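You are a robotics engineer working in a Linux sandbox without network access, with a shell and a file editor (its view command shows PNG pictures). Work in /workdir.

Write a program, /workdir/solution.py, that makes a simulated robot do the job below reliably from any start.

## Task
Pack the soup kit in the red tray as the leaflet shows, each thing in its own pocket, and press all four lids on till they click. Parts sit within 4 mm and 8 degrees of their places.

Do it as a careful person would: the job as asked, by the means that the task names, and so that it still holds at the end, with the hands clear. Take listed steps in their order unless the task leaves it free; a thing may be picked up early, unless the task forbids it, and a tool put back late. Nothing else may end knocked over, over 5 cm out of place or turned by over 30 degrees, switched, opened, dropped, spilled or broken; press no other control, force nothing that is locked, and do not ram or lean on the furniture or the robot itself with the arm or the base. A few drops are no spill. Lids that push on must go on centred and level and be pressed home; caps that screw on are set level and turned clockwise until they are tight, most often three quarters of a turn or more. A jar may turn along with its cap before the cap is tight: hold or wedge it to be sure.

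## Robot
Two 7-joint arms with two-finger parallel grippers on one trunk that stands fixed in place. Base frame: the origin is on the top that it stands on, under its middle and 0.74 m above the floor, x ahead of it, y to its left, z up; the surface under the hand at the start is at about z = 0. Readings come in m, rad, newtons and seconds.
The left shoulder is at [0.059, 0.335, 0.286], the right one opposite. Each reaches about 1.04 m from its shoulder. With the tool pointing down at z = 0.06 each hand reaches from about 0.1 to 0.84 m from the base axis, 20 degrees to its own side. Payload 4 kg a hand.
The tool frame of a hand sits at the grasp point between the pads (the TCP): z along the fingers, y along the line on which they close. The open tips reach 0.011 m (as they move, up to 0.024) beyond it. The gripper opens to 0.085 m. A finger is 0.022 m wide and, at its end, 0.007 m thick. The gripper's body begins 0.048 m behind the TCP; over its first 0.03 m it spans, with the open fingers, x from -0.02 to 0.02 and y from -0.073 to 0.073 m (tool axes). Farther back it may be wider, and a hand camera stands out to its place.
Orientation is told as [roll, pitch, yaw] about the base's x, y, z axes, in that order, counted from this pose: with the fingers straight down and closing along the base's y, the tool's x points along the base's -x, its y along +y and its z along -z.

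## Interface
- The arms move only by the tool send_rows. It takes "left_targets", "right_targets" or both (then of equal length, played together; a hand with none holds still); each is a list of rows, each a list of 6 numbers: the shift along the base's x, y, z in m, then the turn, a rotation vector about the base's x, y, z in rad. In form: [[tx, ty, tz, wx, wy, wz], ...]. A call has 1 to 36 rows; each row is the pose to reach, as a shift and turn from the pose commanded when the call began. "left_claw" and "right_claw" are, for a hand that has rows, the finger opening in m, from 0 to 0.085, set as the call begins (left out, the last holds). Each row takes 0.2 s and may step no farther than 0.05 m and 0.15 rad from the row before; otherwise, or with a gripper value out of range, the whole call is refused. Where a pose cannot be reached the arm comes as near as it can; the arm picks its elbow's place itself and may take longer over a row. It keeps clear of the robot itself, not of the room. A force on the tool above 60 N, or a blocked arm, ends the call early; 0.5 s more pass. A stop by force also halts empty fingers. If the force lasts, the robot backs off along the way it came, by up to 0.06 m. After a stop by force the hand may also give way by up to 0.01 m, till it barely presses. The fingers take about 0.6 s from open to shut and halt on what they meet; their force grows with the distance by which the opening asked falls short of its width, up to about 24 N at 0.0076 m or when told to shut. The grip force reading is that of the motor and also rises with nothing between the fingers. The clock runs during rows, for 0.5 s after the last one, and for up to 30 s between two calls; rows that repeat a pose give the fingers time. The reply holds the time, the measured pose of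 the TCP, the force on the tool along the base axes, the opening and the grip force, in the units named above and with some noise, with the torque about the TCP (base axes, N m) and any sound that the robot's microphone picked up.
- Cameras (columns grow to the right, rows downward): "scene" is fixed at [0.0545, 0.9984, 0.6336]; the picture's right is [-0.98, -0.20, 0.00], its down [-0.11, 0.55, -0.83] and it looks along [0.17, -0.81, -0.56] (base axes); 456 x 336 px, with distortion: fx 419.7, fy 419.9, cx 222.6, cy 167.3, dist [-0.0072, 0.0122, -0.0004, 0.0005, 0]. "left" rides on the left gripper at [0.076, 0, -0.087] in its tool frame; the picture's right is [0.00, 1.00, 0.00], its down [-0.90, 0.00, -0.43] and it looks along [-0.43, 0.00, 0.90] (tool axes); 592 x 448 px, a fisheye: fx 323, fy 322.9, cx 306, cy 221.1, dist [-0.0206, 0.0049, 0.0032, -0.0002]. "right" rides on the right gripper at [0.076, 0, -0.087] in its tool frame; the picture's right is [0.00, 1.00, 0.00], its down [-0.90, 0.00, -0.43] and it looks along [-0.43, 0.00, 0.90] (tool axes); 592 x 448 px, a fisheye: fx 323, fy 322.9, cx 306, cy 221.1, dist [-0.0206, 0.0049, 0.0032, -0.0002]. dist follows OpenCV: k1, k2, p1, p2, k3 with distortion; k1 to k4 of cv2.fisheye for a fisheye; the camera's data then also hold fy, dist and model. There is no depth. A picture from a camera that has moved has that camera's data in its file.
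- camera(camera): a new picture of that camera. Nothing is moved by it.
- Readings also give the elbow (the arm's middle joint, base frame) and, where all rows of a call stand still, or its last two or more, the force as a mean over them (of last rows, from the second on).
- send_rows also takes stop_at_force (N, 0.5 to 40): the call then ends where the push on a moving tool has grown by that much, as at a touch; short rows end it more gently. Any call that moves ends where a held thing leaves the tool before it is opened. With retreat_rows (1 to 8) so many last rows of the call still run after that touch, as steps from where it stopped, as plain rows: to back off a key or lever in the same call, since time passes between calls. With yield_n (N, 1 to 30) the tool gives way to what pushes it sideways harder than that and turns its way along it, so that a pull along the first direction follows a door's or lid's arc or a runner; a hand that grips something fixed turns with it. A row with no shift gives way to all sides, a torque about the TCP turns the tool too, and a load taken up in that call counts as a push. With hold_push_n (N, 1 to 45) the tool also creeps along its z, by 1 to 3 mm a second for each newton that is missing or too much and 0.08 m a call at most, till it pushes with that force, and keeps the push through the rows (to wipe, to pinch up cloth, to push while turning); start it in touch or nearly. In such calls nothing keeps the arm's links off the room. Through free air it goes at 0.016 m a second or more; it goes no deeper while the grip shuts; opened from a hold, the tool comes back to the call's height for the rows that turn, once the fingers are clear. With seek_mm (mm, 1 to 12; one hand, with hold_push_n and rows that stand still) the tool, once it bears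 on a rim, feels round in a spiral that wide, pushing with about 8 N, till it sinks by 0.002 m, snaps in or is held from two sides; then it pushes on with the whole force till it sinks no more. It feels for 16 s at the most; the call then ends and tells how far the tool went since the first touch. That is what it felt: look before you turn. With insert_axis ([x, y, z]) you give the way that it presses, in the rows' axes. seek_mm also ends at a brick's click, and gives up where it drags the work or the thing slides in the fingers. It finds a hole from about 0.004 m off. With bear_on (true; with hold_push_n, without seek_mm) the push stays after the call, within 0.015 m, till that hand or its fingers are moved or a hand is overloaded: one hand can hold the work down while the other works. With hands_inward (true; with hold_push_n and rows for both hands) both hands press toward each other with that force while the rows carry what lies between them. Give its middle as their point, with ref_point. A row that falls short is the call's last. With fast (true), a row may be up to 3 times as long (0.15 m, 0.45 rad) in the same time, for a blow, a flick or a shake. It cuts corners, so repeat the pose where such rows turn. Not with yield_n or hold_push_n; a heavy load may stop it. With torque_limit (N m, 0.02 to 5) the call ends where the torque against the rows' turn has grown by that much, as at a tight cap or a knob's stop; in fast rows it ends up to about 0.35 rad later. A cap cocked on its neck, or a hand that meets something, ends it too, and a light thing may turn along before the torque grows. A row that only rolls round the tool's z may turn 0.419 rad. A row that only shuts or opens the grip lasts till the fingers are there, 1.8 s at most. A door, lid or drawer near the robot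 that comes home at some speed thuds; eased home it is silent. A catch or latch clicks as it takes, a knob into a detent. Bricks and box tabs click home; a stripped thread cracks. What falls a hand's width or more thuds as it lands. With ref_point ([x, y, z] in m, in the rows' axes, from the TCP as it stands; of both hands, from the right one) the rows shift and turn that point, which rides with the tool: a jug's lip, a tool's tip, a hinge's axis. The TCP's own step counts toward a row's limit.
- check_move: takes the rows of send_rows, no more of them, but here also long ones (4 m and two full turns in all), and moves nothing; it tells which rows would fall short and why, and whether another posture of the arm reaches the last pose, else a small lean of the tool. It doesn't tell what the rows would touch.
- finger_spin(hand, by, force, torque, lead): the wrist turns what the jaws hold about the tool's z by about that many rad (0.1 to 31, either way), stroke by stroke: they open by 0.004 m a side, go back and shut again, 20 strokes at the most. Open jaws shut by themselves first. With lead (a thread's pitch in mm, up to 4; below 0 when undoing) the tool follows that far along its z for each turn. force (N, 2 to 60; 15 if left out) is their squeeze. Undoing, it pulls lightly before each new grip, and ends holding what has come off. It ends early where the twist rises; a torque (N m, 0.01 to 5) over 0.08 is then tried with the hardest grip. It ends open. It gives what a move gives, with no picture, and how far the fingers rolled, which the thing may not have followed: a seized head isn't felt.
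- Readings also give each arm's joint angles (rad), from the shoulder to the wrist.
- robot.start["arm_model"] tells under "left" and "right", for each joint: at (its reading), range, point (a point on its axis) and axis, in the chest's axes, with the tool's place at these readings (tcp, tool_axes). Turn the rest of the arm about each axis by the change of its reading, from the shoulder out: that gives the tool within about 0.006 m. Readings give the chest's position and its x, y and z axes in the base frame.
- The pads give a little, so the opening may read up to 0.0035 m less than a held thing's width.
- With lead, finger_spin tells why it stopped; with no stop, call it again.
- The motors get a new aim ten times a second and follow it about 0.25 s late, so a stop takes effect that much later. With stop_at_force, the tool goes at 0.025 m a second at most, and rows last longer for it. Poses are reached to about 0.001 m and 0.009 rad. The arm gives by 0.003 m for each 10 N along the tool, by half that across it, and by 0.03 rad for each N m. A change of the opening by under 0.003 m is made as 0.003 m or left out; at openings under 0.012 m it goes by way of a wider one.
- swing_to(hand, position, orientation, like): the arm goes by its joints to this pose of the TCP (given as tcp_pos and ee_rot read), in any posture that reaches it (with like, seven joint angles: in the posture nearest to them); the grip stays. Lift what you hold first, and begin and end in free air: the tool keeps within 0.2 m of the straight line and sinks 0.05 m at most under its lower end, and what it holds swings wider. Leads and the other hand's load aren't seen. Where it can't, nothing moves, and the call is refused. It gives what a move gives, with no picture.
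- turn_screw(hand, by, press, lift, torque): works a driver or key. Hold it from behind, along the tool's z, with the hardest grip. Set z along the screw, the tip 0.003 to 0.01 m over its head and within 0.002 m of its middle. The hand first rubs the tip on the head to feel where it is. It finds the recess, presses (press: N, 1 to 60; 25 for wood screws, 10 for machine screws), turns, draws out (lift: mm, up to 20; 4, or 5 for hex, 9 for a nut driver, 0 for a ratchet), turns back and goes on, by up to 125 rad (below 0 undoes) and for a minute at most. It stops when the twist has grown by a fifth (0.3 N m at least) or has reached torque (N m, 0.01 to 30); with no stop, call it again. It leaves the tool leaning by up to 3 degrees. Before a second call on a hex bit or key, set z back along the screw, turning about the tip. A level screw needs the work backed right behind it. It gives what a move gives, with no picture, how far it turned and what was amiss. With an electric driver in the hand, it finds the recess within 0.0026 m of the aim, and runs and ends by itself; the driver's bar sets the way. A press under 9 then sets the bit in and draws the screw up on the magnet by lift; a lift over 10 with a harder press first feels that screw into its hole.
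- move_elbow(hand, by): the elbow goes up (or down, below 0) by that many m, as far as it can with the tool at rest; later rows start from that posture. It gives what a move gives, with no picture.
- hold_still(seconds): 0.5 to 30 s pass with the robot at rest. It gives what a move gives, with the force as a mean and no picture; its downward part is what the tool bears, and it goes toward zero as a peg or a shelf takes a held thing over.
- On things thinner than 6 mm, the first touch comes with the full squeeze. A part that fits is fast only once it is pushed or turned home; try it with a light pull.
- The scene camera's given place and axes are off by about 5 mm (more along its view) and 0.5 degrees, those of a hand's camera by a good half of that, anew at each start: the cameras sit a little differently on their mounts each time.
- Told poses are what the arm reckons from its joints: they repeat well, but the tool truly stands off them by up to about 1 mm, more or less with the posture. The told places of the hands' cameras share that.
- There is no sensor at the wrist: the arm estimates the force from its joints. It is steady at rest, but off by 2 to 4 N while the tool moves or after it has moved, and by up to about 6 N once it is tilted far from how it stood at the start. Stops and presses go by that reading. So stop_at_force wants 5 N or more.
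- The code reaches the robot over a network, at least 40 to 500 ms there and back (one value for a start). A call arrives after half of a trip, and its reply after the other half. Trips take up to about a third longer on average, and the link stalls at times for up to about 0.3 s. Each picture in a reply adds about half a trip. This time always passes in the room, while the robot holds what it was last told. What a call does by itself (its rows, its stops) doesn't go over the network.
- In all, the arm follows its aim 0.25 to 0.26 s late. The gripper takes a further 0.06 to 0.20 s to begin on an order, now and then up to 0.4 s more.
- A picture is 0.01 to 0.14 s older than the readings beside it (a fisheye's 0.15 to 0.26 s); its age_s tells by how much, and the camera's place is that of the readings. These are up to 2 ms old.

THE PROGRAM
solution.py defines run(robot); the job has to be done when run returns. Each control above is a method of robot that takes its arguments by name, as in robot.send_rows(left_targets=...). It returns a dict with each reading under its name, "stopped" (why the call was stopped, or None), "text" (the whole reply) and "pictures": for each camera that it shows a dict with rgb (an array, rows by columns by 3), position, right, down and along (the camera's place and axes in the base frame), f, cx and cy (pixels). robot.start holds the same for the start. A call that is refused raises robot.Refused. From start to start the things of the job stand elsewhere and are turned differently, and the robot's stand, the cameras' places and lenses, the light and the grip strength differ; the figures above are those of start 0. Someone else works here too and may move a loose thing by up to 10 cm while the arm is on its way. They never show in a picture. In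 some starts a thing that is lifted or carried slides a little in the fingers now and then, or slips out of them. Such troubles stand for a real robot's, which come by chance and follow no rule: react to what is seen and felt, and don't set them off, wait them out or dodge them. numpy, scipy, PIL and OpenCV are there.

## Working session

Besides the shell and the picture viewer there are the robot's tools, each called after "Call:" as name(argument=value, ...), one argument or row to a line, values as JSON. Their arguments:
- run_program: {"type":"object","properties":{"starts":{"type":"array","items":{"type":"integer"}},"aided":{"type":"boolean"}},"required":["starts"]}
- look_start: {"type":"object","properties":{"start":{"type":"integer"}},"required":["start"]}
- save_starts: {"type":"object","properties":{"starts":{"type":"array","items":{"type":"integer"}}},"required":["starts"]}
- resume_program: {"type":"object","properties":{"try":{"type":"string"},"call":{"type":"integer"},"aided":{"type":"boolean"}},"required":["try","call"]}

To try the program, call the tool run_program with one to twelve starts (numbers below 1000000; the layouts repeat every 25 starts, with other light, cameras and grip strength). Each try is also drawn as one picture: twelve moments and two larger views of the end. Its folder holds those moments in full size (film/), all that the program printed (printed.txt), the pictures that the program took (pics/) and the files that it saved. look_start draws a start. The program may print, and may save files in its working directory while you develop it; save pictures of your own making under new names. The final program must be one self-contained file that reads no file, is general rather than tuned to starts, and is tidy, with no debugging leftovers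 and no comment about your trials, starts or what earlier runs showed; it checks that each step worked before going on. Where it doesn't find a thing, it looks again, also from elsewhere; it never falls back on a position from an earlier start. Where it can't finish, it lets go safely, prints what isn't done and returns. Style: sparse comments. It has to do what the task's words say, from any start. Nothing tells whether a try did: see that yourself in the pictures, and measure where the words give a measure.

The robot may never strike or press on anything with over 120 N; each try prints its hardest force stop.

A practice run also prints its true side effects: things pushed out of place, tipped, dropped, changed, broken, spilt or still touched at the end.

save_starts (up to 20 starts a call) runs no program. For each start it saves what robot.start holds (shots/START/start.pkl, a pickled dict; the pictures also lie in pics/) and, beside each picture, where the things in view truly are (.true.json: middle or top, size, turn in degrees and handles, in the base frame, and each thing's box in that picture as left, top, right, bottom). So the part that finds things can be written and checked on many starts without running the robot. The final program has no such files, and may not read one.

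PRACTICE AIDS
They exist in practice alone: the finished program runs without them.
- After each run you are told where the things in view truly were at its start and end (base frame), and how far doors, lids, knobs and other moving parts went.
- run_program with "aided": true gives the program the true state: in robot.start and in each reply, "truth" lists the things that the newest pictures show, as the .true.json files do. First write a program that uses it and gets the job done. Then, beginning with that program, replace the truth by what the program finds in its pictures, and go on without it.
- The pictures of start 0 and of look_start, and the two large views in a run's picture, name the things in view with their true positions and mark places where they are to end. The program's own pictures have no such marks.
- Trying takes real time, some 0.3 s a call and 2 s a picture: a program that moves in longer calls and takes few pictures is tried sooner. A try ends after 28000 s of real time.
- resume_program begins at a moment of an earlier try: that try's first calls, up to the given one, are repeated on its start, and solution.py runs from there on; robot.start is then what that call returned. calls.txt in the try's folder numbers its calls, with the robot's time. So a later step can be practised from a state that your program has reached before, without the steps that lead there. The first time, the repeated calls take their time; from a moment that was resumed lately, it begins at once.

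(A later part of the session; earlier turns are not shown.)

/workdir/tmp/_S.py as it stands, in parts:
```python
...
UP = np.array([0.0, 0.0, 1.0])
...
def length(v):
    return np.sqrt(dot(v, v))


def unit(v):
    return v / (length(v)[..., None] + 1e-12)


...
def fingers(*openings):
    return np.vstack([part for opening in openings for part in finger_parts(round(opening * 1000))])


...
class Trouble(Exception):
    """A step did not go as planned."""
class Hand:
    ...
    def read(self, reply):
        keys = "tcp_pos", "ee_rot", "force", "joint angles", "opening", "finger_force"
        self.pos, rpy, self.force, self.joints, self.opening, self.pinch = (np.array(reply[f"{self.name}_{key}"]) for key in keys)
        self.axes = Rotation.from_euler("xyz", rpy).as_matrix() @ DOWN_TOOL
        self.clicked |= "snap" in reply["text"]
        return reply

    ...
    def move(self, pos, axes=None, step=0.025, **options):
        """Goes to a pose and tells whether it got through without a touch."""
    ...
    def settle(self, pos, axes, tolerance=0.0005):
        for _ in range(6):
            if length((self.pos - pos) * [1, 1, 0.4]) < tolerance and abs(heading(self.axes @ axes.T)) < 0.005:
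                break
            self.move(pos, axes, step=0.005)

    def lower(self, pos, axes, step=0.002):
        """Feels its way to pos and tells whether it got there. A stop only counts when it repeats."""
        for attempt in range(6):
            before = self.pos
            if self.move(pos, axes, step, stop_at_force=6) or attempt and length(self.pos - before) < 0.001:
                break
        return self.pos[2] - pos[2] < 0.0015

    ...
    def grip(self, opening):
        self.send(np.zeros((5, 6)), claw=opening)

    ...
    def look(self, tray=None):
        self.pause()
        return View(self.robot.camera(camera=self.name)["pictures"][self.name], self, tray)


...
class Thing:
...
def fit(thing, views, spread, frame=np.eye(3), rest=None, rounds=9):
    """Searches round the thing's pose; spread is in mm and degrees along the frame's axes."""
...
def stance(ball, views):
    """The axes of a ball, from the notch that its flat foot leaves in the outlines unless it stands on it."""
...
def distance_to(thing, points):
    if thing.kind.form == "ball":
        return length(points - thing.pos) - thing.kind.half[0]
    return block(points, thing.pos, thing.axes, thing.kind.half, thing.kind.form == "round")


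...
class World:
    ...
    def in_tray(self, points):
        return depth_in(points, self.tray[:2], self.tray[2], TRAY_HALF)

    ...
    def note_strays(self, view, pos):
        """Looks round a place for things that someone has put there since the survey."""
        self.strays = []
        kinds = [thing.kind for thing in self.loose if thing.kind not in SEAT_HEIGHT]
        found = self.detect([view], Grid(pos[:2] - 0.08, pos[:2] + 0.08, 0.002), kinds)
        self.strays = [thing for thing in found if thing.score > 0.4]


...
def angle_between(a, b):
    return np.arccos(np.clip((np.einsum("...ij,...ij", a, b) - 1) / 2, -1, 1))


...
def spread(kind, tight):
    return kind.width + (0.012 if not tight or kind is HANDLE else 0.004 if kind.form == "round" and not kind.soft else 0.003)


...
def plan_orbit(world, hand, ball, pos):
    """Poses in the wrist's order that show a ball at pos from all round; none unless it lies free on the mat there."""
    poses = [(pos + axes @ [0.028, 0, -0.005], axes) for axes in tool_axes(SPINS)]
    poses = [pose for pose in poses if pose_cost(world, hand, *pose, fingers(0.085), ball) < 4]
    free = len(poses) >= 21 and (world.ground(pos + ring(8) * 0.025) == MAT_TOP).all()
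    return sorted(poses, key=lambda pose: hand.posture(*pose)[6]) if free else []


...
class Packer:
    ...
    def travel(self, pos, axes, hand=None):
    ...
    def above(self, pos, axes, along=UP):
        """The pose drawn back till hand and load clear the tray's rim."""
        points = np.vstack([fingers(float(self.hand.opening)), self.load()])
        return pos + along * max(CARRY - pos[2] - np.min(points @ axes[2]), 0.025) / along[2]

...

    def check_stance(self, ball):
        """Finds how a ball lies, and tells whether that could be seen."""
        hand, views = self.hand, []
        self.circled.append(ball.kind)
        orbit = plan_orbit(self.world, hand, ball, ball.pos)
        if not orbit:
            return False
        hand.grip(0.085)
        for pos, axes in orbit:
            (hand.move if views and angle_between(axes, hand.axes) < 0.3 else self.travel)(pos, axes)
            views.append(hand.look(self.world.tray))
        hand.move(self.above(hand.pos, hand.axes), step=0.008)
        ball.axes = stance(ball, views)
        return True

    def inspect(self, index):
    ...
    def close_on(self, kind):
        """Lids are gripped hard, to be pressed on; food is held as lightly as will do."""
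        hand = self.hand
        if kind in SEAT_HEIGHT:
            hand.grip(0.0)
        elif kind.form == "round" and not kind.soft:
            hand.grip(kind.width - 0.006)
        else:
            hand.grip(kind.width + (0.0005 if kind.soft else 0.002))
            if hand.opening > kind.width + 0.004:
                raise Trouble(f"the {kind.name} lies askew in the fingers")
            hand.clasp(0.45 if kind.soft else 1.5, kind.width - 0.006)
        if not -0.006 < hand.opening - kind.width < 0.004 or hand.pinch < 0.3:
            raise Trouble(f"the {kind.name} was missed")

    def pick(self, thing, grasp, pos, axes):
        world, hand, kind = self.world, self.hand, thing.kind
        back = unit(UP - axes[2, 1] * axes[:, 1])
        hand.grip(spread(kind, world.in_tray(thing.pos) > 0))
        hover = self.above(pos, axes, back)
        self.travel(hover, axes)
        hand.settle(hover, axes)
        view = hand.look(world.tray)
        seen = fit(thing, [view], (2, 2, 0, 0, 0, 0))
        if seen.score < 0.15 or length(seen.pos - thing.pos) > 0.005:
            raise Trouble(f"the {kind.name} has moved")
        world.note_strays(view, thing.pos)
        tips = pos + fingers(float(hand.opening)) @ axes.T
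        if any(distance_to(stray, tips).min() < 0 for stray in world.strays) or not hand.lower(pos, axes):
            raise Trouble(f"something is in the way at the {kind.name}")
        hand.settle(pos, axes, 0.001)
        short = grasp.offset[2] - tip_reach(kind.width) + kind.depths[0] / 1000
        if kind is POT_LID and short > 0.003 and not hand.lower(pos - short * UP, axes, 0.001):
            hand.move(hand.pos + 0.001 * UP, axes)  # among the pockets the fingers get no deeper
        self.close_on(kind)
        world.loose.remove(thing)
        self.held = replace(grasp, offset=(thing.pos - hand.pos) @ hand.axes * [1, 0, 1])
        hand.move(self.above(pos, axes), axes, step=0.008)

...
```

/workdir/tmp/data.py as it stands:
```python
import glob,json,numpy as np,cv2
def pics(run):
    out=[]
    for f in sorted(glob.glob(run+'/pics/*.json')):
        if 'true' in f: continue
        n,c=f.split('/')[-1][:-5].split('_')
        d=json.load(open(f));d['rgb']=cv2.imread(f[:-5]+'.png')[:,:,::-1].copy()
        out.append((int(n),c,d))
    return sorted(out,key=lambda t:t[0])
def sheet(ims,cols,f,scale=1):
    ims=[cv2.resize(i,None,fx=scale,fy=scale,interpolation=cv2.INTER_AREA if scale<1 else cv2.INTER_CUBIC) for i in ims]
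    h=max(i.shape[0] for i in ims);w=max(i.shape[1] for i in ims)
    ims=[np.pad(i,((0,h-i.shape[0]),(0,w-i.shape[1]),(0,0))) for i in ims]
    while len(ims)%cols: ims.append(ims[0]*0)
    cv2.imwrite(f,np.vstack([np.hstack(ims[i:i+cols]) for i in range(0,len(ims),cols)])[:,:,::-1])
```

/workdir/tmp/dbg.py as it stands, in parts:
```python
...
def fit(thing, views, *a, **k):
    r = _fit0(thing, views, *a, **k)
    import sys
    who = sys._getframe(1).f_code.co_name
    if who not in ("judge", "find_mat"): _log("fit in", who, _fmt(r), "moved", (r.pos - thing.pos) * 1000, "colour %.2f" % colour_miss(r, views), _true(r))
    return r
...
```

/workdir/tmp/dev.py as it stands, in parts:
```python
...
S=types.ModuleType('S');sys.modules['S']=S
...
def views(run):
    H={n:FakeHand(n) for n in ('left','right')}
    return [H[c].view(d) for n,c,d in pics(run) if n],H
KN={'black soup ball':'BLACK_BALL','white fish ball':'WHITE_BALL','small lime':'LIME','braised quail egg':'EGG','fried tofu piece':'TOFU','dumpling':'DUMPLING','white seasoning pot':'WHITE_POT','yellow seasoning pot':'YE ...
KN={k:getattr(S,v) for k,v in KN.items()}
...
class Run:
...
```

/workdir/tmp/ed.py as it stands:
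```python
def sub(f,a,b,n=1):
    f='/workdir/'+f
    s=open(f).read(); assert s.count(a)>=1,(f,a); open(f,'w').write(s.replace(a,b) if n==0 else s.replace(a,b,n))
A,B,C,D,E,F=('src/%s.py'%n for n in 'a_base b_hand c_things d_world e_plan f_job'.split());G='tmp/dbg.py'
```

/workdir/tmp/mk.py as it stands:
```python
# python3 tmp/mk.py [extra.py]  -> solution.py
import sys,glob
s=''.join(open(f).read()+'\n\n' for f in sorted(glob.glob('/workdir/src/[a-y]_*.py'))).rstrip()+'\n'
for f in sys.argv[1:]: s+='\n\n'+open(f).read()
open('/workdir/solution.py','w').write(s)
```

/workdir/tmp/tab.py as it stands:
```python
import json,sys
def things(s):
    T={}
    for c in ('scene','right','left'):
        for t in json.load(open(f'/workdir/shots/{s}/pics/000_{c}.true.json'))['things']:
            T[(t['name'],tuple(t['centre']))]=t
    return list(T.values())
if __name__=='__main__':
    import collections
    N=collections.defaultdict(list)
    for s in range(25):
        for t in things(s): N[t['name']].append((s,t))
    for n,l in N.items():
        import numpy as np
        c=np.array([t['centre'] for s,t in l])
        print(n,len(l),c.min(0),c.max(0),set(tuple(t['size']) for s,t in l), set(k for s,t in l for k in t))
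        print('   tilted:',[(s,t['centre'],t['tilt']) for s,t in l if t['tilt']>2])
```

```bash
cd /workdir; awk '$1>=790&&$1<=824' runs/062_start272/log.txt | cut -c1-220; awk '$1>=890&&$1<=900' runs/062_start272/log.txt | cut -c1-260 | head
```

```text
 798 1367.5   locate <dumpling [479.6 456.2  14.6] tilt 88 yaw 88 s0.67> | true dumpling [-0.6 -1.2 -0.6] 
 798 1367.5   plan [<left off [ 0.  0. 19.] pitch 45>, [[479.9 469.2  28.4], ax(yaw 88 slant 43)], False] 
 798 1367.5   pick <dumpling [479.6 456.2  14.6] tilt 88 yaw 88 s0.67> <left off [ 0.  0. 19.] pitch 45> [479.9 469.2  28.4] ax(yaw 88 slant 43)
 799 1371.0    grip 42.0 -> at [497.8 454.9  87.7] ax(yaw 179 slant 17) F [ 1.8  2.  -1.2] open 41.6/0.1N 
 801 1378.6    settle err [ 0.1  0.1 -0.2] 
 803 1379.3    fit in pick <dumpling [479.9 456.2  14.6] tilt 88 yaw 88 s0.71> moved [0.4 0.  0. ] colour 0.03  | true dumpling [-0.9 -1.2 -0.6]
 805 1387.0    lower True to [479.9 469.2  28.4] at [479.8 469.2  28.5] ax(yaw 89 slant 43) F [2.1 2.1 0.2] open 41.6/0.1N 
 805 1387.0    settle err [-0.1  0.   0.1] 
 806 1388.8    grip 30.5 -> at [479.8 469.2  28.5] ax(yaw 89 slant 43) F [2.1 2.  0.2] open 30.8/0.1N 
 807 1390.3    grip 28.6 -> at [479.8 469.3  28.5] ax(yaw 89 slant 43) F [2.  2.  0.5] open 28.0/0.6N 
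 810 1394.2    SLIDE dumpling [-4.4  0.3  6.4] tilt 64
 810 1394.2   set_aside <dumpling [479.6 456.2  14.6] tilt 88 yaw 88 s0.67>
 811 1399.8     SLIDE dumpling [-6.4 -0.2  6.3] tilt 28
 813 1402.5     settle err [0.2 0.  0.1] 
 813 1402.5    bring [[431.7 296.8  38.5], ax(yaw -150 slant 45)] 
 815 1409.2     SLIDE dumpling [-8.4  0.   6. ] tilt 29
 815 1409.2    lower True to [431.7 296.8  38.5] at [431.5 296.9  38.9] ax(yaw -150 slant 45) F [0.1 4.3 1. ] open 28.0/1.0N 
 815 1409.2    let_go
 816 1410.9     grip 33.0 -> at [431.5 296.9  38.8] ax(yaw -150 slant 45) F [-0.1  4.1  0.4] open 32.8/0.1N 
 817 1413.7  transfer 15
 817 1413.7   plan [<left off [ 0.  0. 19.] pitch 0>, [[420. 290.  44.], ax(yaw -150 slant 0)], True] 
 817 1413.7   use left
 818 1415.4   grip 42.0 -> at [431.6 297.3  87.1] ax(yaw -150 slant 45) F [-2.3  3.8 -1.4] open 42.0/0.1N 
 822 1419.4  PRINT Trouble: the dumpling is not where it was
 822 1419.4  recover
 823 1421.1  survey [  4.6 -28.5   0. ]
 892 1557.5   locate <dumpling [403.5 280.5  24. ] tilt 0 yaw 0 s0.71> | true dumpling [-1.5 -0.5  0. ] 
 892 1557.5   plan [<left off [ 0.  0. 19.] pitch 0>, [[403.5 280.5  43. ], ax(yaw -90 slant 0)], True] 
 892 1557.5   pick <dumpling [403.5 280.5  24. ] tilt 0 yaw 0 s0.71> <left off [ 0.  0. 19.] pitch 0> [403.5 280.5  43. ] ax(yaw -90 slant 0)
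 893 1559.3    grip 42.0 -> at [403.3 203.8 107. ] ax(yaw -90 slant 0) F [3.  0.6 2.1] open 42.4/0.1N 
 896 1562.6    settle err [0.1 0.3 0.7] 
 898 1563.3    fit in pick <dumpling [403.6 281.2  24. ] tilt 0 yaw 0 s0.76> moved [0.1 0.7 0. ] colour 0.07  | true dumpling [-1.6 -1.2  0. ]
 899 1568.7    lower True to [403.5 280.5  43. ] at [403.6 280.7  42.3] ax(yaw -90 slant 0) F [2.5 1.  0.6] open 42.4/0.1N 
 899 1568.7    settle err [ 0.1  0.2 -0.7] 
 900 1570.4    grip 30.5 -> at [403.6 280.7  42.2] ax(yaw -90 slant 0) F [2.5 1.  0.7] open 30.4/0.1N 
```

```bash
cd /workdir; python3 - <<'X'
import glob,re,collections
out=collections.defaultdict(list)
for f in sorted(glob.glob('runs/0[56]*/log.txt')):
    L=open(f).read().splitlines()
    for i,l in enumerate(L):
        m=re.search(r' pick <(dumpling|tofu) .*tilt (\d+)',l)
        if not m: continue
        g=[];ev=''
        for k in L[i+1:i+60]:
            if ' transfer ' in k or ' survey' in k: break
            mm=re.search(r' grip ([\d.]+) -> .*open ([\d.]+)/([\d.-]+)N',k)
            if mm and float(mm[1])<31: g.append('%s/%s'%(mm[2],mm[3]))
            if 'SLIDE' in k: ev+='S'
            if 'PRINT' in k: ev+='P:'+k.split('Trouble:')[-1][:40]
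        out[m[1]].append((int(m[2])>20,g[1:],ev,f.split('/')[1][:12]))
for k,v in out.items():
    print(k,len(v))
    print('  one step',sorted(x[1][0] for x in v if len(x[1])==1)[::4])
    print('  more',[x[1] for x in v if len(x[1])>1][::2])
    print('  events',[x for x in v if x[2]])
    print('  tilted',[x[1] for x in v if x[0]])
X
```

```text
tofu 54
  one step ['27.5/1.1', '27.9/0.9', '28.0/1.2', '28.0/1.2', '28.0/1.3', '28.1/0.5', '28.1/0.8', '28.1/1.2', '28.1/1.4', '28.1/1.6', '28.3/1.2', '28.4/1.0', '28.5/1.2']
  more []
  events [(False, [], 'P: the tofu has moved', '062_start264'), (False, [], 'P: the tofu has moved', '062_start264')]
  tilted [['28.4/0.9'], ['28.4/0.9']]
dumpling 66
  one step ['27.5/0.6', '27.6/0.6', '27.6/0.8', '27.7/0.6', '27.8/0.5', '28.0/0.6', '28.0/0.8', '28.1/0.4', '28.1/1.0', '28.1/1.1', '28.3/0.3', '28.4/0.3']
  more [['27.6/0.4', '25.2/3.1'], ['28.1/0.0', '25.9/2.3'], ['27.5/0.4', '25.7/2.9'], ['28.1/0.3', '26.1/2.0'], ['27.6/0.5', '25.6/2.2'], ['28.0/0.8', '26.0/1.4'], ['28.0/0.4', '26.0/1.8'], ['28.1/0.4', '25.9/2.3'], ['28.5/0.8', '26.4/1.6'], ['28.0/0.1', '26.4/1.6']]
  events [(False, ['28.0/0.6'], 'S', '062_start264'), (False, ['28.0/0.6'], 'S', '062_start264'), (True, ['28.0/0.6'], 'SSS', '062_start272'), (True, ['28.0/0.6'], 'SSS', '062_start272')]
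  tilted [['27.6/0.9'], ['27.6/0.9'], ['27.5/0.4', '25.7/2.9'], ['27.5/0.4', '25.7/2.9'], ['27.5/0.6'], ['27.5/0.6'], ['28.1/0.4'], ['28.1/0.4'], ['27.6/0.7'], ['27.6/0.7'], ['28.0/0.4', '26.0/1.8'], ['28.0/0.4', '26.0/1.8'], ['28.1/0.4', '25.9/2.3'], ['28.1/0.4', '25.9/2.3'], ['27.7/0.6'], ['27.7/0.6'], ['28.0/0.6'], ['28.0/0.6']]
```

```bash
cd /workdir/tmp; cat > e6.py <<'X'
from ed import *
sub(F,'''        hand, views = self.hand, []
        self.circled.append(ball.kind)
        orbit = plan_orbit(self.world, hand, ball, ball.pos)
        if not orbit:
            return False
        hand.grip(0.085)
        for pos, axes in orbit:
            (hand.move if views and angle_between(axes, hand.axes) < 0.3 else self.travel)(pos, axes)
            views.append(hand.look(self.world.tray))
        hand.move(self.above(hand.pos, hand.axes), step=0.008)
        ball.axes = stance(ball, views)
        return True
''','''        world, hand, views = self.world, self.hand, []
        self.circled.append(ball.kind)
        orbit = plan_orbit(world, hand, ball, ball.pos)
        if not orbit:
            return False
        hand.grip(0.085)
        self.approach(ball, *orbit[0])
        for pos, axes in plan_orbit(world, hand, ball, ball.pos):  # afresh, as the approach may have shown strays
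            (hand.move if angle_between(axes, hand.axes) < 0.3 else self.travel)(pos, axes)
            views.append(self.confirm(ball))
        hand.move(self.above(hand.pos, hand.axes), step=0.008)
        if views:
            ball.axes = stance(ball, views)
        return bool(views)
''')
sub(F,'''    def check_stance(self, ball):''','''    def confirm(self, thing):
        view = self.hand.look(self.world.tray)
        seen = fit(thing, [view], (2, 2, 0, 0, 0, 0))
        if seen.score < 0.15 or length(seen.pos - thing.pos) > 0.005:
            raise Trouble(f"the {thing.kind.name} has moved")
        return view

    def check_stance(self, ball):''')
sub(F,'''    def pick(self, thing, grasp, pos, axes):
        world, hand, kind = self.world, self.hand, thing.kind
        back = unit(UP - axes[2, 1] * axes[:, 1])
        hand.grip(spread(kind, world.in_tray(thing.pos) > 0))
        hover = self.above(pos, axes, back)
        self.travel(hover, axes)
        hand.settle(hover, axes)
        view = hand.look(world.tray)
        seen = fit(thing, [view], (2, 2, 0, 0, 0, 0))
        if seen.score < 0.15 or length(seen.pos - thing.pos) > 0.005:
            raise Trouble(f"the {kind.name} has moved")
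        world.note_strays(view, thing.pos)
        tips = pos + fingers(float(hand.opening)) @ axes.T
        if any(distance_to(stray, tips).min() < 0 for stray in world.strays) or not hand.lower(pos, axes):
            raise Trouble(f"something is in the way at the {kind.name}")
        hand.settle(pos, axes, 0.001)
''','''    def approach(self, thing, pos, axes):
        """Lowers the open fingers round a thing, after a last look from just above it."""
        world, hand = self.world, self.hand
        hover = self.above(pos, axes, unit(UP - axes[2, 1] * axes[:, 1]))
        self.travel(hover, axes)
        hand.settle(hover, axes)
        world.note_strays(self.confirm(thing), thing.pos)
        tips = pos + fingers(float(hand.opening)) @ axes.T
        if any(distance_to(stray, tips).min() < 0 for stray in world.strays) or not hand.lower(pos, axes):
            raise Trouble(f"something is in the way at the {thing.kind.name}")
        hand.settle(pos, axes, 0.001)

    def pick(self, thing, grasp, pos, axes):
        world, hand, kind = self.world, self.hand, thing.kind
        hand.grip(spread(kind, world.in_tray(thing.pos) > 0))
        self.approach(thing, pos, axes)
''')
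sub(F,"0.45 if kind.soft","0.75 if kind.soft")
sub(G,'''if who not in ("judge", "find_mat"):''','''if who not in ("judge", "find_mat") and sys._getframe(2).f_code.co_name != "check_stance":''')
X
python3 e6.py; cat > b10.py <<'X'
from dev import *
import re
for run in sorted(glob.glob('/workdir/runs/062_*')):
    R=Run(run)
    for l in open(run+'/log.txt'):
        m=re.match(r'\s*(\d+).*BALL (.*) \[(.*)\] views (\d+)',l)
        if m:
            ns=sorted(n for n in R.meta if n<=int(m[1]))[-int(m[4]):]
            b=S.Thing([k for k in KN.values() if k.name==m[2]][0],np.array(eval(m[3])),np.eye(3))
            F=[S.fit(b,[R.view(n)],(2,2,0,0,0,0)) for n in ns]
            print(run[-3:],m[2],'min score %.2f max off %.1f'%(min(f.score for f in F),1000*max(S.length(f.pos-b.pos) for f in F)),end=' | ')
X
python3 b10.py; echo; grep -c strays /workdir/runs/06[23]*/log.txt
```

```text
251 lime min score 0.70 max off 1.2 | 251 lime min score 0.70 max off 0.9 | 251 lime min score 0.71 max off 1.7 | 251 egg min score 0.75 max off 0.9 | 251 egg min score 0.76 max off 0.9 | 251 egg min score 0.76 max off 0.7 | 259 lime min score 0.71 max off 1.9 | 259 lime min score 0.71 max off 1.7 | 259 egg min score 0.77 max off 1.2 | 259 egg min score 0.77 max off 0.7 | 260 lime min score 0.71 max off 2.1 | 260 egg min score 0.77 max off 0.7 | 260 egg min score 0.76 max off 1.8 | 260 egg min score 0.78 max off 0.9 | 264 lime min score 0.72 max off 1.9 | 264 egg min score 0.75 max off 1.1 | 264 egg min score 0.77 max off 1.3 | 264 egg min score 0.77 max off 0.8 | 271 lime min score 0.69 max off 1.4 | 271 lime min score 0.70 max off 1.0 | 271 lime min score 0.69 max off 1.6 | 271 egg min score 0.76 max off 1.1 | 272 lime min score 0.71 max off 1.9 | 272 egg min score 0.77 max off 1.7 | 272 egg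 min score 0.78 max off 1.5 | 
/workdir/runs/062_start251/log.txt:0
/workdir/runs/062_start259/log.txt:1
/workdir/runs/062_start260/log.txt:1
/workdir/runs/062_start264/log.txt:1
/workdir/runs/062_start271/log.txt:1
/workdir/runs/062_start272/log.txt:0
/workdir/runs/063_start267/log.txt:0
/workdir/runs/063_start268/log.txt:3
```

```bash
cd /workdir; python3 tmp/mk.py; python3 - <<'X'
import ast,re,collections
s=open('solution.py').read();t=ast.parse(s)
words=collections.Counter(re.findall(r'[A-Za-z_]\w*',s))
names=set()
for n in ast.walk(t):
    if isinstance(n,(ast.FunctionDef,ast.ClassDef)): names.add(n.name)
    if isinstance(n,ast.Name) and isinstance(n.ctx,ast.Store): names.add(n.id)
    if isinstance(n,ast.Attribute) and isinstance(n.ctx,ast.Store): names.add(n.attr)
    if isinstance(n,ast.alias): names.add(n.asname or n.name)
print('once:',[n for n in names if words[n]==1])
for f in ast.walk(t):
    if isinstance(f,ast.FunctionDef):
        st={n.id for n in ast.walk(f) if isinstance(n,ast.Name) and isinstance(n.ctx,ast.Store)}|{a.arg for a in f.args.args}
        ld={n.id for n in ast.walk(f) if isinstance(n,ast.Name) and isinstance(n.ctx,ast.Load)}
        if st-ld-{'_','self'}: print(f.name,st-ld)
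print([ (i+1,len(l)) for i,l in enumerate(s.splitlines()) if len(l)>132], len(s.splitlines()))
X
python3 tmp/mk.py tmp/dbg.py; cp -r src tmp/src_v9
```

```text
once: ['__post_init__']
plan {'cost'}
[(721, 139), (733, 136), (896, 135), (1365, 133)] 1600
```

Call:
run_program(
  starts=[275,277,279,280,281,282,287,288],
  aided=true,
)

```text
start 275: the program ran to its end; ended at 2393 s after 1405 calls; force stops 0; side effects: none; picture: runs/064_start275/film.png
truly, at the start (base frame, m): black soup ball middle [0.153, 0.45, 0.013], turned -70.0 degrees; black soup ball middle [0.159, 0.373, 0.013], turned 104.0 degrees; black soup ball middle [0.143, 0.319, 0.013], turned 178.0 degrees; white fish ball middle [0.311, 0.335, 0.023], turned -89.0 degrees; white fish ball middle [0.312, 0.408, 0.023], turned -78.0 degrees; white fish ball middle [0.31, 0.479, 0.023], turned -83.0 degrees; fried tofu piece middle [0.391, 0.331, 0.022], turned -115.0 degrees; fried tofu piece middle [0.524, 0.426, 0.018], turned 16.0 degrees; dumpling middle [0.452, 0.321, 0.024], turned 116.0 degrees; dumpling middle [0.397, 0.42, 0.024], turned 89.0 degrees; small lime middle [0.322, 0.546, 0.013], turned -177.0 degrees; braised quail egg middle [0.47, 0.497, 0.022], turned 121.0 degrees; white seasoning pot middle [0.157, 0.226, 0.013], turned 31.0 degrees; yellow seasoning pot middle [0.152, -0.018, 0.013], turned -40.0 degrees; blue seasoning pot middle [0.253, 0.19, 0.023], turned -120.0 degrees; pot lid middle [0.282, -0.042, 0.015], turned -69.0 degrees
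truly, at the end (base frame, m): black soup ball middle [0.362, 0.174, 0.026], turned -71.0 degrees; black soup ball middle [0.363, 0.214, 0.026], turned 72.0 degrees; black soup ball middle [0.362, 0.255, 0.026], turned 120.0 degrees; white fish ball middle [0.32, 0.257, 0.026], turned -133.0 degrees; white fish ball middle [0.321, 0.215, 0.026], turned -168.0 degrees; white fish ball middle [0.319, 0.173, 0.026], turned -54.0 degrees; fried tofu piece middle [0.324, 0.09, 0.025], turned -90.0 degrees; fried tofu piece middle [0.323, 0.132, 0.025], turned 90.0 degrees; dumpling middle [0.369, 0.09, 0.027], turned 133.0 degrees; dumpling middle [0.369, 0.132, 0.027], turned 59.0 degrees; small lime middle [0.412, 0.088, 0.026], turned 29.0 degrees; braised quail egg middle [0.447, 0.087, 0.025], turned 75.0 degrees; white seasoning pot middle [0.429, 0.249, 0.026], turned 78.0 degrees; yellow seasoning pot middle [0.429, 0.191, 0.026], turned -73.0 degrees; blue seasoning pot middle [0.429, 0.133, 0.026], turned -105.0 degrees; pot lid middle [0.429, 0.191, 0.037], turned -69.0 degrees
107 Trouble: the white pot was missed
1405 The kit is packed and all four lids have clicked.
calls 1405 t 2392.8 cpu 127

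start 277: the program ran to its end; ended at 4515 s after 2413 calls; force stops 0; side effects: kt dumpling1 broken; picture: runs/064_start277/film.png
truly, at the start (base frame, m): black soup ball middle [0.241, 0.297, 0.023], turned -178.0 degrees; black soup ball middle [0.229, 0.407, 0.023], turned -93.0 degrees; black soup ball middle [0.23, 0.482, 0.023], turned -78.0 degrees; white fish ball middle [0.14, 0.251, 0.013], turned -62.0 degrees; white fish ball middle [0.312, 0.407, 0.023], turned -78.0 degrees; white fish ball middle [0.139, 0.367, 0.013], turned 59.0 degrees; fried tofu piece middle [0.42, 0.342, 0.022], turned -81.0 degrees; fried tofu piece middle [0.421, 0.458, 0.022], turned 1.0 degrees; dumpling middle [0.358, 0.358, 0.024], turned -28.0 degrees; dumpling middle [0.486, 0.427, 0.024], turned -129.0 degrees; small lime middle [0.368, 0.499, 0.023], turned -15.0 degrees; braised quail egg middle [0.487, 0.498, 0.022], turned -144.0 degrees; white seasoning pot middle [0.232, 0.17, 0.023], turned -90.0 degrees; yellow seasoning pot middle [0.179, 0.098, 0.018], turned 44.0 degrees; blue seasoning pot middle [0.138, 0.451, 0.013], turned 123.0 degrees; pot lid middle [0.278, -0.056, 0.015], turned -152.0 degrees
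truly, at the end (base frame, m): black soup ball middle [0.37, 0.257, 0.026], turned -101.0 degrees; black soup ball middle [0.369, 0.215, 0.026], turned -64.0 degrees; black soup ball middle [0.368, 0.172, 0.026], turned -35.0 degrees; white fish ball middle [0.326, 0.216, 0.026], turned -49.0 degrees; white fish ball middle [0.326, 0.258, 0.026], turned -93.0 degrees; white fish ball middle [0.327, 0.174, 0.026], turned 43.0 degrees; fried tofu piece middle [0.329, 0.09, 0.025], turned -90.0 degrees; fried tofu piece middle [0.33, 0.133, 0.025], turned 0.0 degrees; dumpling middle [0.374, 0.089, 0.027], turned -14.0 degrees; dumpling middle [0.418, 0.368, 0.024], turned -165.0 degrees; small lime middle [0.368, 0.499, 0.023], turned -15.0 degrees; braised quail egg middle [0.487, 0.498, 0.022], turned -144.0 degrees; white seasoning pot middle [0.435, 0.246, 0.026], turned -45.0 degrees; yellow seasoning pot middle [0.435, 0.189, 0.026], turned 74.0 degrees; blue seasoning pot middle [0.434, 0.132, 0.026], turned 135.0 degrees; pot lid middle [0.435, 0.246, 0.037], turned -30.0 degrees
452 Trouble: the pot lid does not go on
761 Trouble: the pot lid does not go on
1431 Trouble: the dumpling was missed
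1525 Trouble: the dumpling was missed
1620 Trouble: the dumpling was missed
1716 Trouble: the dumpling is not where it was in the fingers
1969 Trouble: the dumpling was missed
2059 Trouble: the dumpling was missed
2127 Trouble: no dumpling is in sight
2193 Trouble: no dumpling is in sight
2259 Trouble: no dumpling is in sight
2325 Trouble: no dumpling is in sight
2410 Trouble: the dumpling is out of reach
2413 Not done: dumpling, lime, egg, tray lid
calls 2413 t 4514.9 cpu 475

start 279: the program ran to its end; ended at 2991 s after 1286 calls; force stops 0; side effects: none; picture: runs/064_start279/film.png
truly, at the start (base frame, m): black soup ball middle [0.245, 0.222, 0.023], turned 147.0 degrees; black soup ball middle [0.139, 0.264, 0.013], turned 106.0 degrees; black soup ball middle [0.15, 0.337, 0.013], turned -159.0 degrees; white fish ball middle [0.311, 0.334, 0.023], turned -89.0 degrees; white fish ball middle [0.312, 0.407, 0.023], turned -78.0 degrees; white fish ball middle [0.31, 0.479, 0.023], turned -83.0 degrees; fried tofu piece middle [0.391, 0.331, 0.022], turned -115.0 degrees; fried tofu piece middle [0.525, 0.42, 0.018], turned 176.0 degrees; dumpling middle [0.477, 0.361, 0.024], turned 132.0 degrees; dumpling middle [0.465, 0.414, 0.024], turned -2.0 degrees; small lime middle [0.369, 0.534, 0.013], turned -173.0 degrees; braised quail egg middle [0.489, 0.485, 0.022], turned -37.0 degrees; white seasoning pot middle [0.172, 0.2, 0.013], turned 44.0 degrees; yellow seasoning pot middle [0.131, -0.04, 0.013], turned 172.0 degrees; blue seasoning pot middle [0.244, 0.491, 0.023], turned -29.0 degrees; pot lid middle [0.134, 0.117, 0.005], turned -100.0 degrees
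truly, at the end (base frame, m): black soup ball middle [0.245, 0.222, 0.023], turned 146.0 degrees; black soup ball middle [0.139, 0.264, 0.013], turned 106.0 degrees; black soup ball middle [0.15, 0.337, 0.013], turned -159.0 degrees; white fish ball middle [0.311, 0.334, 0.023], turned -89.0 degrees; white fish ball middle [0.312, 0.407, 0.023], turned -78.0 degrees; white fish ball middle [0.31, 0.479, 0.023], turned -83.0 degrees; fried tofu piece middle [0.391, 0.331, 0.022], turned -115.0 degrees; fried tofu piece middle [0.525, 0.42, 0.017], turned 177.0 degrees; dumpling middle [0.477, 0.361, 0.024], turned 132.0 degrees; dumpling middle [0.465, 0.414, 0.024], turned -2.0 degrees; small lime middle [0.369, 0.534, 0.013], turned -173.0 degrees; braised quail egg middle [0.489, 0.485, 0.022], turned -37.0 degrees; white seasoning pot middle [0.351, 0.172, 0.026], turned 10.0 degrees; yellow seasoning pot middle [0.36, 0.116, 0.026], turned -179.0 degrees; blue seasoning pot middle [0.272, -0.002, 0.031], turned -5.0 degrees; pot lid middle [0.134, 0.117, 0.005], turned -100.0 degrees
196 Trouble: stopped in row 20 (left hand): the held thing left the tool; the commanded pose is now the measured one
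298 Trouble: the blue pot does not go into its pocket
397 Trouble: the blue pot is out of reach
484 Trouble: the blue pot is out of reach
573 Trouble: the blue pot is out of reach
662 Trouble: the blue pot is out of reach
752 Trouble: the blue pot is out of reach
841 Trouble: the blue pot is out of reach
928 Trouble: the blue pot is out of reach
1016 Trouble: the blue pot is out of reach
1105 Trouble: the blue pot is out of reach
1194 Trouble: the blue pot is out of reach
1283 Trouble: the blue pot is out of reach
1286 Not done: blue pot, pot lid, pot lid, pot lid, white ball, white ball, white ball, black ball, black ball, black ball, tofu, tofu, dumpling, dumpling, lime, egg, tray lid
calls 1286 t 2991.3 cpu 756

start 280: the program ran to its end; ended at 1827 s after 1154 calls; force stops 0; side effects: none; picture: runs/064_start280/film.png
truly, at the start (base frame, m): black soup ball middle [0.277, 0.286, 0.023], turned 37.0 degrees; black soup ball middle [0.229, 0.307, 0.023], turned -93.0 degrees; black soup ball middle [0.153, 0.391, 0.013], turned -41.0 degrees; white fish ball middle [0.311, 0.234, 0.023], turned -89.0 degrees; white fish ball middle [0.144, 0.3, 0.013], turned -137.0 degrees; white fish ball middle [0.31, 0.379, 0.023], turned -83.0 degrees; fried tofu piece middle [0.371, 0.217, 0.022], turned -169.0 degrees; fried tofu piece middle [0.405, 0.305, 0.022], turned -46.0 degrees; dumpling middle [0.464, 0.264, 0.024], turned -167.0 degrees; dumpling middle [0.532, 0.447, 0.014], turned 146.0 degrees; small lime middle [0.39, 0.383, 0.023], turned -82.0 degrees; braised quail egg middle [0.506, 0.368, 0.022], turned -59.0 degrees; white seasoning pot middle [0.237, 0.107, 0.023], turned -174.0 degrees; yellow seasoning pot middle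 [0.217, -0.065, 0.023], turned -179.0 degrees; blue seasoning pot middle [0.16, 0.202, 0.013], turned 109.0 degrees; pot lid middle [0.076, -0.181, 0.005], turned -72.0 degrees
truly, at the end (base frame, m): black soup ball middle [0.366, 0.155, 0.026], turned -23.0 degrees; black soup ball middle [0.366, 0.114, 0.026], turned -170.0 degrees; black soup ball middle [0.365, 0.071, 0.026], turned -73.0 degrees; white fish ball middle [0.324, 0.156, 0.026], turned -133.0 degrees; white fish ball middle [0.324, 0.071, 0.026], turned -138.0 degrees; white fish ball middle [0.324, 0.114, 0.026], turned -145.0 degrees; fried tofu piece middle [0.326, -0.013, 0.025], turned 179.0 degrees; fried tofu piece middle [0.326, 0.029, 0.025], turned -91.0 degrees; dumpling middle [0.371, -0.013, 0.027], turned -153.0 degrees; dumpling middle [0.372, 0.029, 0.027], turned -59.0 degrees; small lime middle [0.415, -0.016, 0.026], turned -51.0 degrees; braised quail egg middle [0.447, -0.016, 0.025], turned -75.0 degrees; white seasoning pot middle [0.431, 0.145, 0.026], turned -128.0 degrees; yellow seasoning pot middle [0.432, 0.087, 0.026], turned 149.0 degrees; blue seasoning pot middle [0.431, 0.03, 0.026], turned 69.0 degrees; pot lid middle [0.432, 0.087, 0.037], turned 151.0 degrees
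1154 The kit is packed and all four lids have clicked.
calls 1154 t 1827.4 cpu 107

start 281: the program ran to its end; ended at 1942 s after 1231 calls; force stops 0; side effects: none; picture: runs/064_start281/film.png
truly, at the start (base frame, m): black soup ball middle [0.252, 0.386, 0.023], turned 146.0 degrees; black soup ball middle [0.152, 0.345, 0.013], turned 57.0 degrees; black soup ball middle [0.229, 0.482, 0.023], turned -78.0 degrees; white fish ball middle [0.311, 0.335, 0.023], turned -89.0 degrees; white fish ball middle [0.312, 0.408, 0.023], turned -78.0 degrees; white fish ball middle [0.31, 0.479, 0.023], turned -83.0 degrees; fried tofu piece middle [0.391, 0.331, 0.022], turned -115.0 degrees; fried tofu piece middle [0.418, 0.486, 0.022], turned -111.0 degrees; dumpling middle [0.472, 0.33, 0.024], turned -91.0 degrees; dumpling middle [0.419, 0.396, 0.024], turned 16.0 degrees; small lime middle [0.375, 0.54, 0.013], turned 75.0 degrees; braised quail egg middle [0.561, 0.527, 0.012], turned -168.0 degrees; white seasoning pot middle [0.167, 0.421, 0.013], turned -54.0 degrees; yellow seasoning pot middle [0.172, 0.165, 0.013], turned 89.0 degrees; blue seasoning pot middle [0.232, 0.322, 0.023], turned -106.0 degrees; pot lid middle [0.178, -0.025, 0.011], turned 116.0 degrees
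truly, at the end (base frame, m): black soup ball middle [0.363, 0.256, 0.026], turned -170.0 degrees; black soup ball middle [0.364, 0.214, 0.026], turned 99.0 degrees; black soup ball middle [0.364, 0.172, 0.026], turned -47.0 degrees; white fish ball middle [0.322, 0.255, 0.026], turned -133.0 degrees; white fish ball middle [0.321, 0.215, 0.026], turned -168.0 degrees; white fish ball middle [0.322, 0.172, 0.026], turned -82.0 degrees; fried tofu piece middle [0.323, 0.087, 0.025], turned -180.0 degrees; fried tofu piece middle [0.324, 0.131, 0.025], turned -90.0 degrees; dumpling middle [0.369, 0.089, 0.027], turned -76.0 degrees; dumpling middle [0.369, 0.131, 0.027], turned -15.0 degrees; small lime middle [0.412, 0.087, 0.026], turned 90.0 degrees; braised quail egg middle [0.447, 0.087, 0.025], turned -166.0 degrees; white seasoning pot middle [0.428, 0.247, 0.026], turned -71.0 degrees; yellow seasoning pot middle [0.43, 0.187, 0.026], turned 59.0 degrees; blue seasoning pot middle [0.429, 0.131, 0.026], turned -121.0 degrees; pot lid middle [0.43, 0.187, 0.037], turned 80.0 degrees
1231 The kit is packed and all four lids have clicked.
calls 1231 t 1942.2 cpu 103

start 282: the program ran to its end; ended at 2562 s after 1453 calls; force stops 0; side effects: none; picture: runs/064_start282/film.png
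truly, at the start (base frame, m): black soup ball middle [0.278, 0.422, 0.023], turned 177.0 degrees; black soup ball middle [0.155, 0.411, 0.013], turned 171.0 degrees; black soup ball middle [0.23, 0.482, 0.023], turned -78.0 degrees; white fish ball middle [0.311, 0.334, 0.023], turned -89.0 degrees; white fish ball middle [0.157, 0.336, 0.013], turned 140.0 degrees; white fish ball middle [0.145, 0.509, 0.013], turned -124.0 degrees; fried tofu piece middle [0.391, 0.331, 0.022], turned -115.0 degrees; fried tofu piece middle [0.391, 0.404, 0.022], turned -99.0 degrees; dumpling middle [0.485, 0.346, 0.024], turned -136.0 degrees; dumpling middle [0.469, 0.405, 0.024], turned -80.0 degrees; small lime middle [0.368, 0.457, 0.023], turned 163.0 degrees; braised quail egg middle [0.474, 0.582, 0.012], turned -22.0 degrees; white seasoning pot middle [0.156, 0.25, 0.013], turned 72.0 degrees; yellow seasoning pot middle [0.139, 0.152, 0.013], turned 43.0 degrees; blue seasoning pot middle [0.229, 0.172, 0.023], turned 43.0 degrees; pot lid middle [0.134, 0.014, 0.005], turned -100.0 degrees
truly, at the end (base frame, m): black soup ball middle [0.366, 0.257, 0.026], turned -142.0 degrees; black soup ball middle [0.366, 0.216, 0.026], turned 154.0 degrees; black soup ball middle [0.365, 0.172, 0.026], turned -48.0 degrees; white fish ball middle [0.323, 0.258, 0.026], turned -133.0 degrees; white fish ball middle [0.323, 0.216, 0.026], turned 114.0 degrees; white fish ball middle [0.324, 0.173, 0.026], turned -95.0 degrees; fried tofu piece middle [0.326, 0.09, 0.025], turned -180.0 degrees; fried tofu piece middle [0.327, 0.131, 0.025], turned -89.0 degrees; dumpling middle [0.372, 0.09, 0.027], turned -61.0 degrees; dumpling middle [0.371, 0.132, 0.027], turned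 -111.0 degrees; small lime middle [0.414, 0.087, 0.026], turned 178.0 degrees; braised quail egg middle [0.447, 0.088, 0.025], turned -107.0 degrees; white seasoning pot middle [0.431, 0.248, 0.026], turned 90.0 degrees; yellow seasoning pot middle [0.432, 0.19, 0.026], turned 14.0 degrees; blue seasoning pot middle [0.432, 0.131, 0.026], turned 57.0 degrees; pot lid middle [0.431, 0.248, 0.037], turned -100.0 degrees
103 Trouble: the white pot was missed
386 Trouble: the pot lid has slid in the fingers
1453 The kit is packed and all four lids have clicked.
calls 1453 t 2562.1 cpu 160

start 287: the program ran to its end; ended at 2005 s after 1100 calls; force stops 0; side effects: none; picture: runs/064_start287/film.png
truly, at the start (base frame, m): black soup ball middle [0.26, 0.339, 0.023], turned -116.0 degrees; black soup ball middle [0.229, 0.407, 0.023], turned -93.0 degrees; black soup ball middle [0.229, 0.482, 0.023], turned -78.0 degrees; white fish ball middle [0.156, 0.423, 0.013], turned 174.0 degrees; white fish ball middle [0.312, 0.408, 0.023], turned -78.0 degrees; white fish ball middle [0.31, 0.479, 0.023], turned -83.0 degrees; fried tofu piece middle [0.391, 0.331, 0.022], turned -115.0 degrees; fried tofu piece middle [0.391, 0.404, 0.022], turned -99.0 degrees; dumpling middle [0.472, 0.33, 0.024], turned -91.0 degrees; dumpling middle [0.449, 0.391, 0.024], turned 10.0 degrees; small lime middle [0.329, 0.535, 0.013], turned 30.0 degrees; braised quail egg middle [0.493, 0.459, 0.022], turned 40.0 degrees; white seasoning pot middle [0.147, 0.293, 0.013], turned -170.0 degrees; yellow seasoning pot middle [0.159, 0.114, 0.013], turned -108.0 degrees; blue seasoning pot middle [0.148, 0.183, 0.013], turned 24.0 degrees; pot lid middle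 [0.194, 0.029, 0.015], turned 128.0 degrees
truly, at the end (base frame, m): black soup ball middle [0.363, 0.257, 0.026], turned -161.0 degrees; black soup ball middle [0.361, 0.214, 0.026], turned -65.0 degrees; black soup ball middle [0.363, 0.172, 0.026], turned -47.0 degrees; white fish ball middle [0.321, 0.172, 0.026], turned 172.0 degrees; white fish ball middle [0.32, 0.257, 0.026], turned -108.0 degrees; white fish ball middle [0.321, 0.215, 0.026], turned 98.0 degrees; fried tofu piece middle [0.324, 0.088, 0.025], turned -179.0 degrees; fried tofu piece middle [0.324, 0.13, 0.025], turned -90.0 degrees; dumpling middle [0.368, 0.089, 0.027], turned -75.0 degrees; dumpling middle [0.37, 0.132, 0.027], turned -21.0 degrees; small lime middle [0.413, 0.087, 0.026], turned 45.0 degrees; braised quail egg middle [0.446, 0.086, 0.025], turned 13.0 degrees; white seasoning pot middle [0.428, 0.247, 0.026], turned -172.0 degrees; yellow seasoning pot middle [0.43, 0.19, 0.026], turned -136.0 degrees; blue seasoning pot middle [0.429, 0.132, 0.026], turned 38.0 degrees; pot lid middle [0.428, 0.247, 0.037], turned -7.0 degrees
1100 The kit is packed and all four lids have clicked.
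calls 1100 t 2005.1 cpu 87

start 288: the program ran to its end; ended at 1814 s after 1137 calls; force stops 0; side effects: none; picture: runs/064_start288/film.png
truly, at the start (base frame, m): black soup ball middle [0.245, 0.31, 0.023], turned -60.0 degrees; black soup ball middle [0.147, 0.357, 0.013], turned 117.0 degrees; black soup ball middle [0.141, 0.192, 0.013], turned 133.0 degrees; white fish ball middle [0.311, 0.235, 0.023], turned -89.0 degrees; white fish ball middle [0.312, 0.308, 0.023], turned -78.0 degrees; white fish ball middle [0.31, 0.379, 0.023], turned -83.0 degrees; fried tofu piece middle [0.417, 0.263, 0.022], turned 47.0 degrees; fried tofu piece middle [0.524, 0.415, 0.018], turned 151.0 degrees; dumpling middle [0.472, 0.23, 0.024], turned -91.0 degrees; dumpling middle [0.469, 0.306, 0.024], turned -80.0 degrees; small lime middle [0.351, 0.436, 0.013], turned -59.0 degrees; braised quail egg middle [0.415, 0.333, 0.022], turned -178.0 degrees; white seasoning pot middle [0.152, 0.259, 0.013], turned -168.0 degrees; yellow seasoning pot middle [0.148, -0.171, 0.013], turned 5.0 degrees; blue seasoning pot middle [0.243, 0.212, 0.023], turned -35.0 degrees; pot lid middle [0.213, -0.121, 0.015], turned 110.0 degrees
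truly, at the end (base frame, m): black soup ball middle [0.365, 0.113, 0.026], turned -30.0 degrees; black soup ball middle [0.365, 0.072, 0.026], turned 162.0 degrees; black soup ball middle [0.366, 0.156, 0.026], turned 57.0 degrees; white fish ball middle [0.323, 0.155, 0.026], turned -133.0 degrees; white fish ball middle [0.323, 0.114, 0.026], turned -76.0 degrees; white fish ball middle [0.324, 0.073, 0.026], turned -143.0 degrees; fried tofu piece middle [0.327, -0.012, 0.025], turned 0.0 degrees; fried tofu piece middle [0.326, 0.029, 0.025], turned 90.0 degrees; dumpling middle [0.373, -0.013, 0.027], turned -76.0 degrees; dumpling middle [0.372, 0.029, 0.027], turned -110.0 degrees; small lime middle [0.415, -0.015, 0.026], turned -89.0 degrees; braised quail egg middle [0.45, -0.015, 0.025], turned 154.0 degrees; white seasoning pot middle [0.432, 0.145, 0.026], turned 179.0 degrees; yellow seasoning pot middle [0.431, 0.088, 0.026], turned -69.0 degrees; blue seasoning pot middle [0.432, 0.029, 0.026], turned -5.0 degrees; pot lid middle [0.432, 0.145, 0.037], turned 141.0 degrees
1137 The kit is packed and all four lids have clicked.
calls 1137 t 1814.4 cpu 89
```

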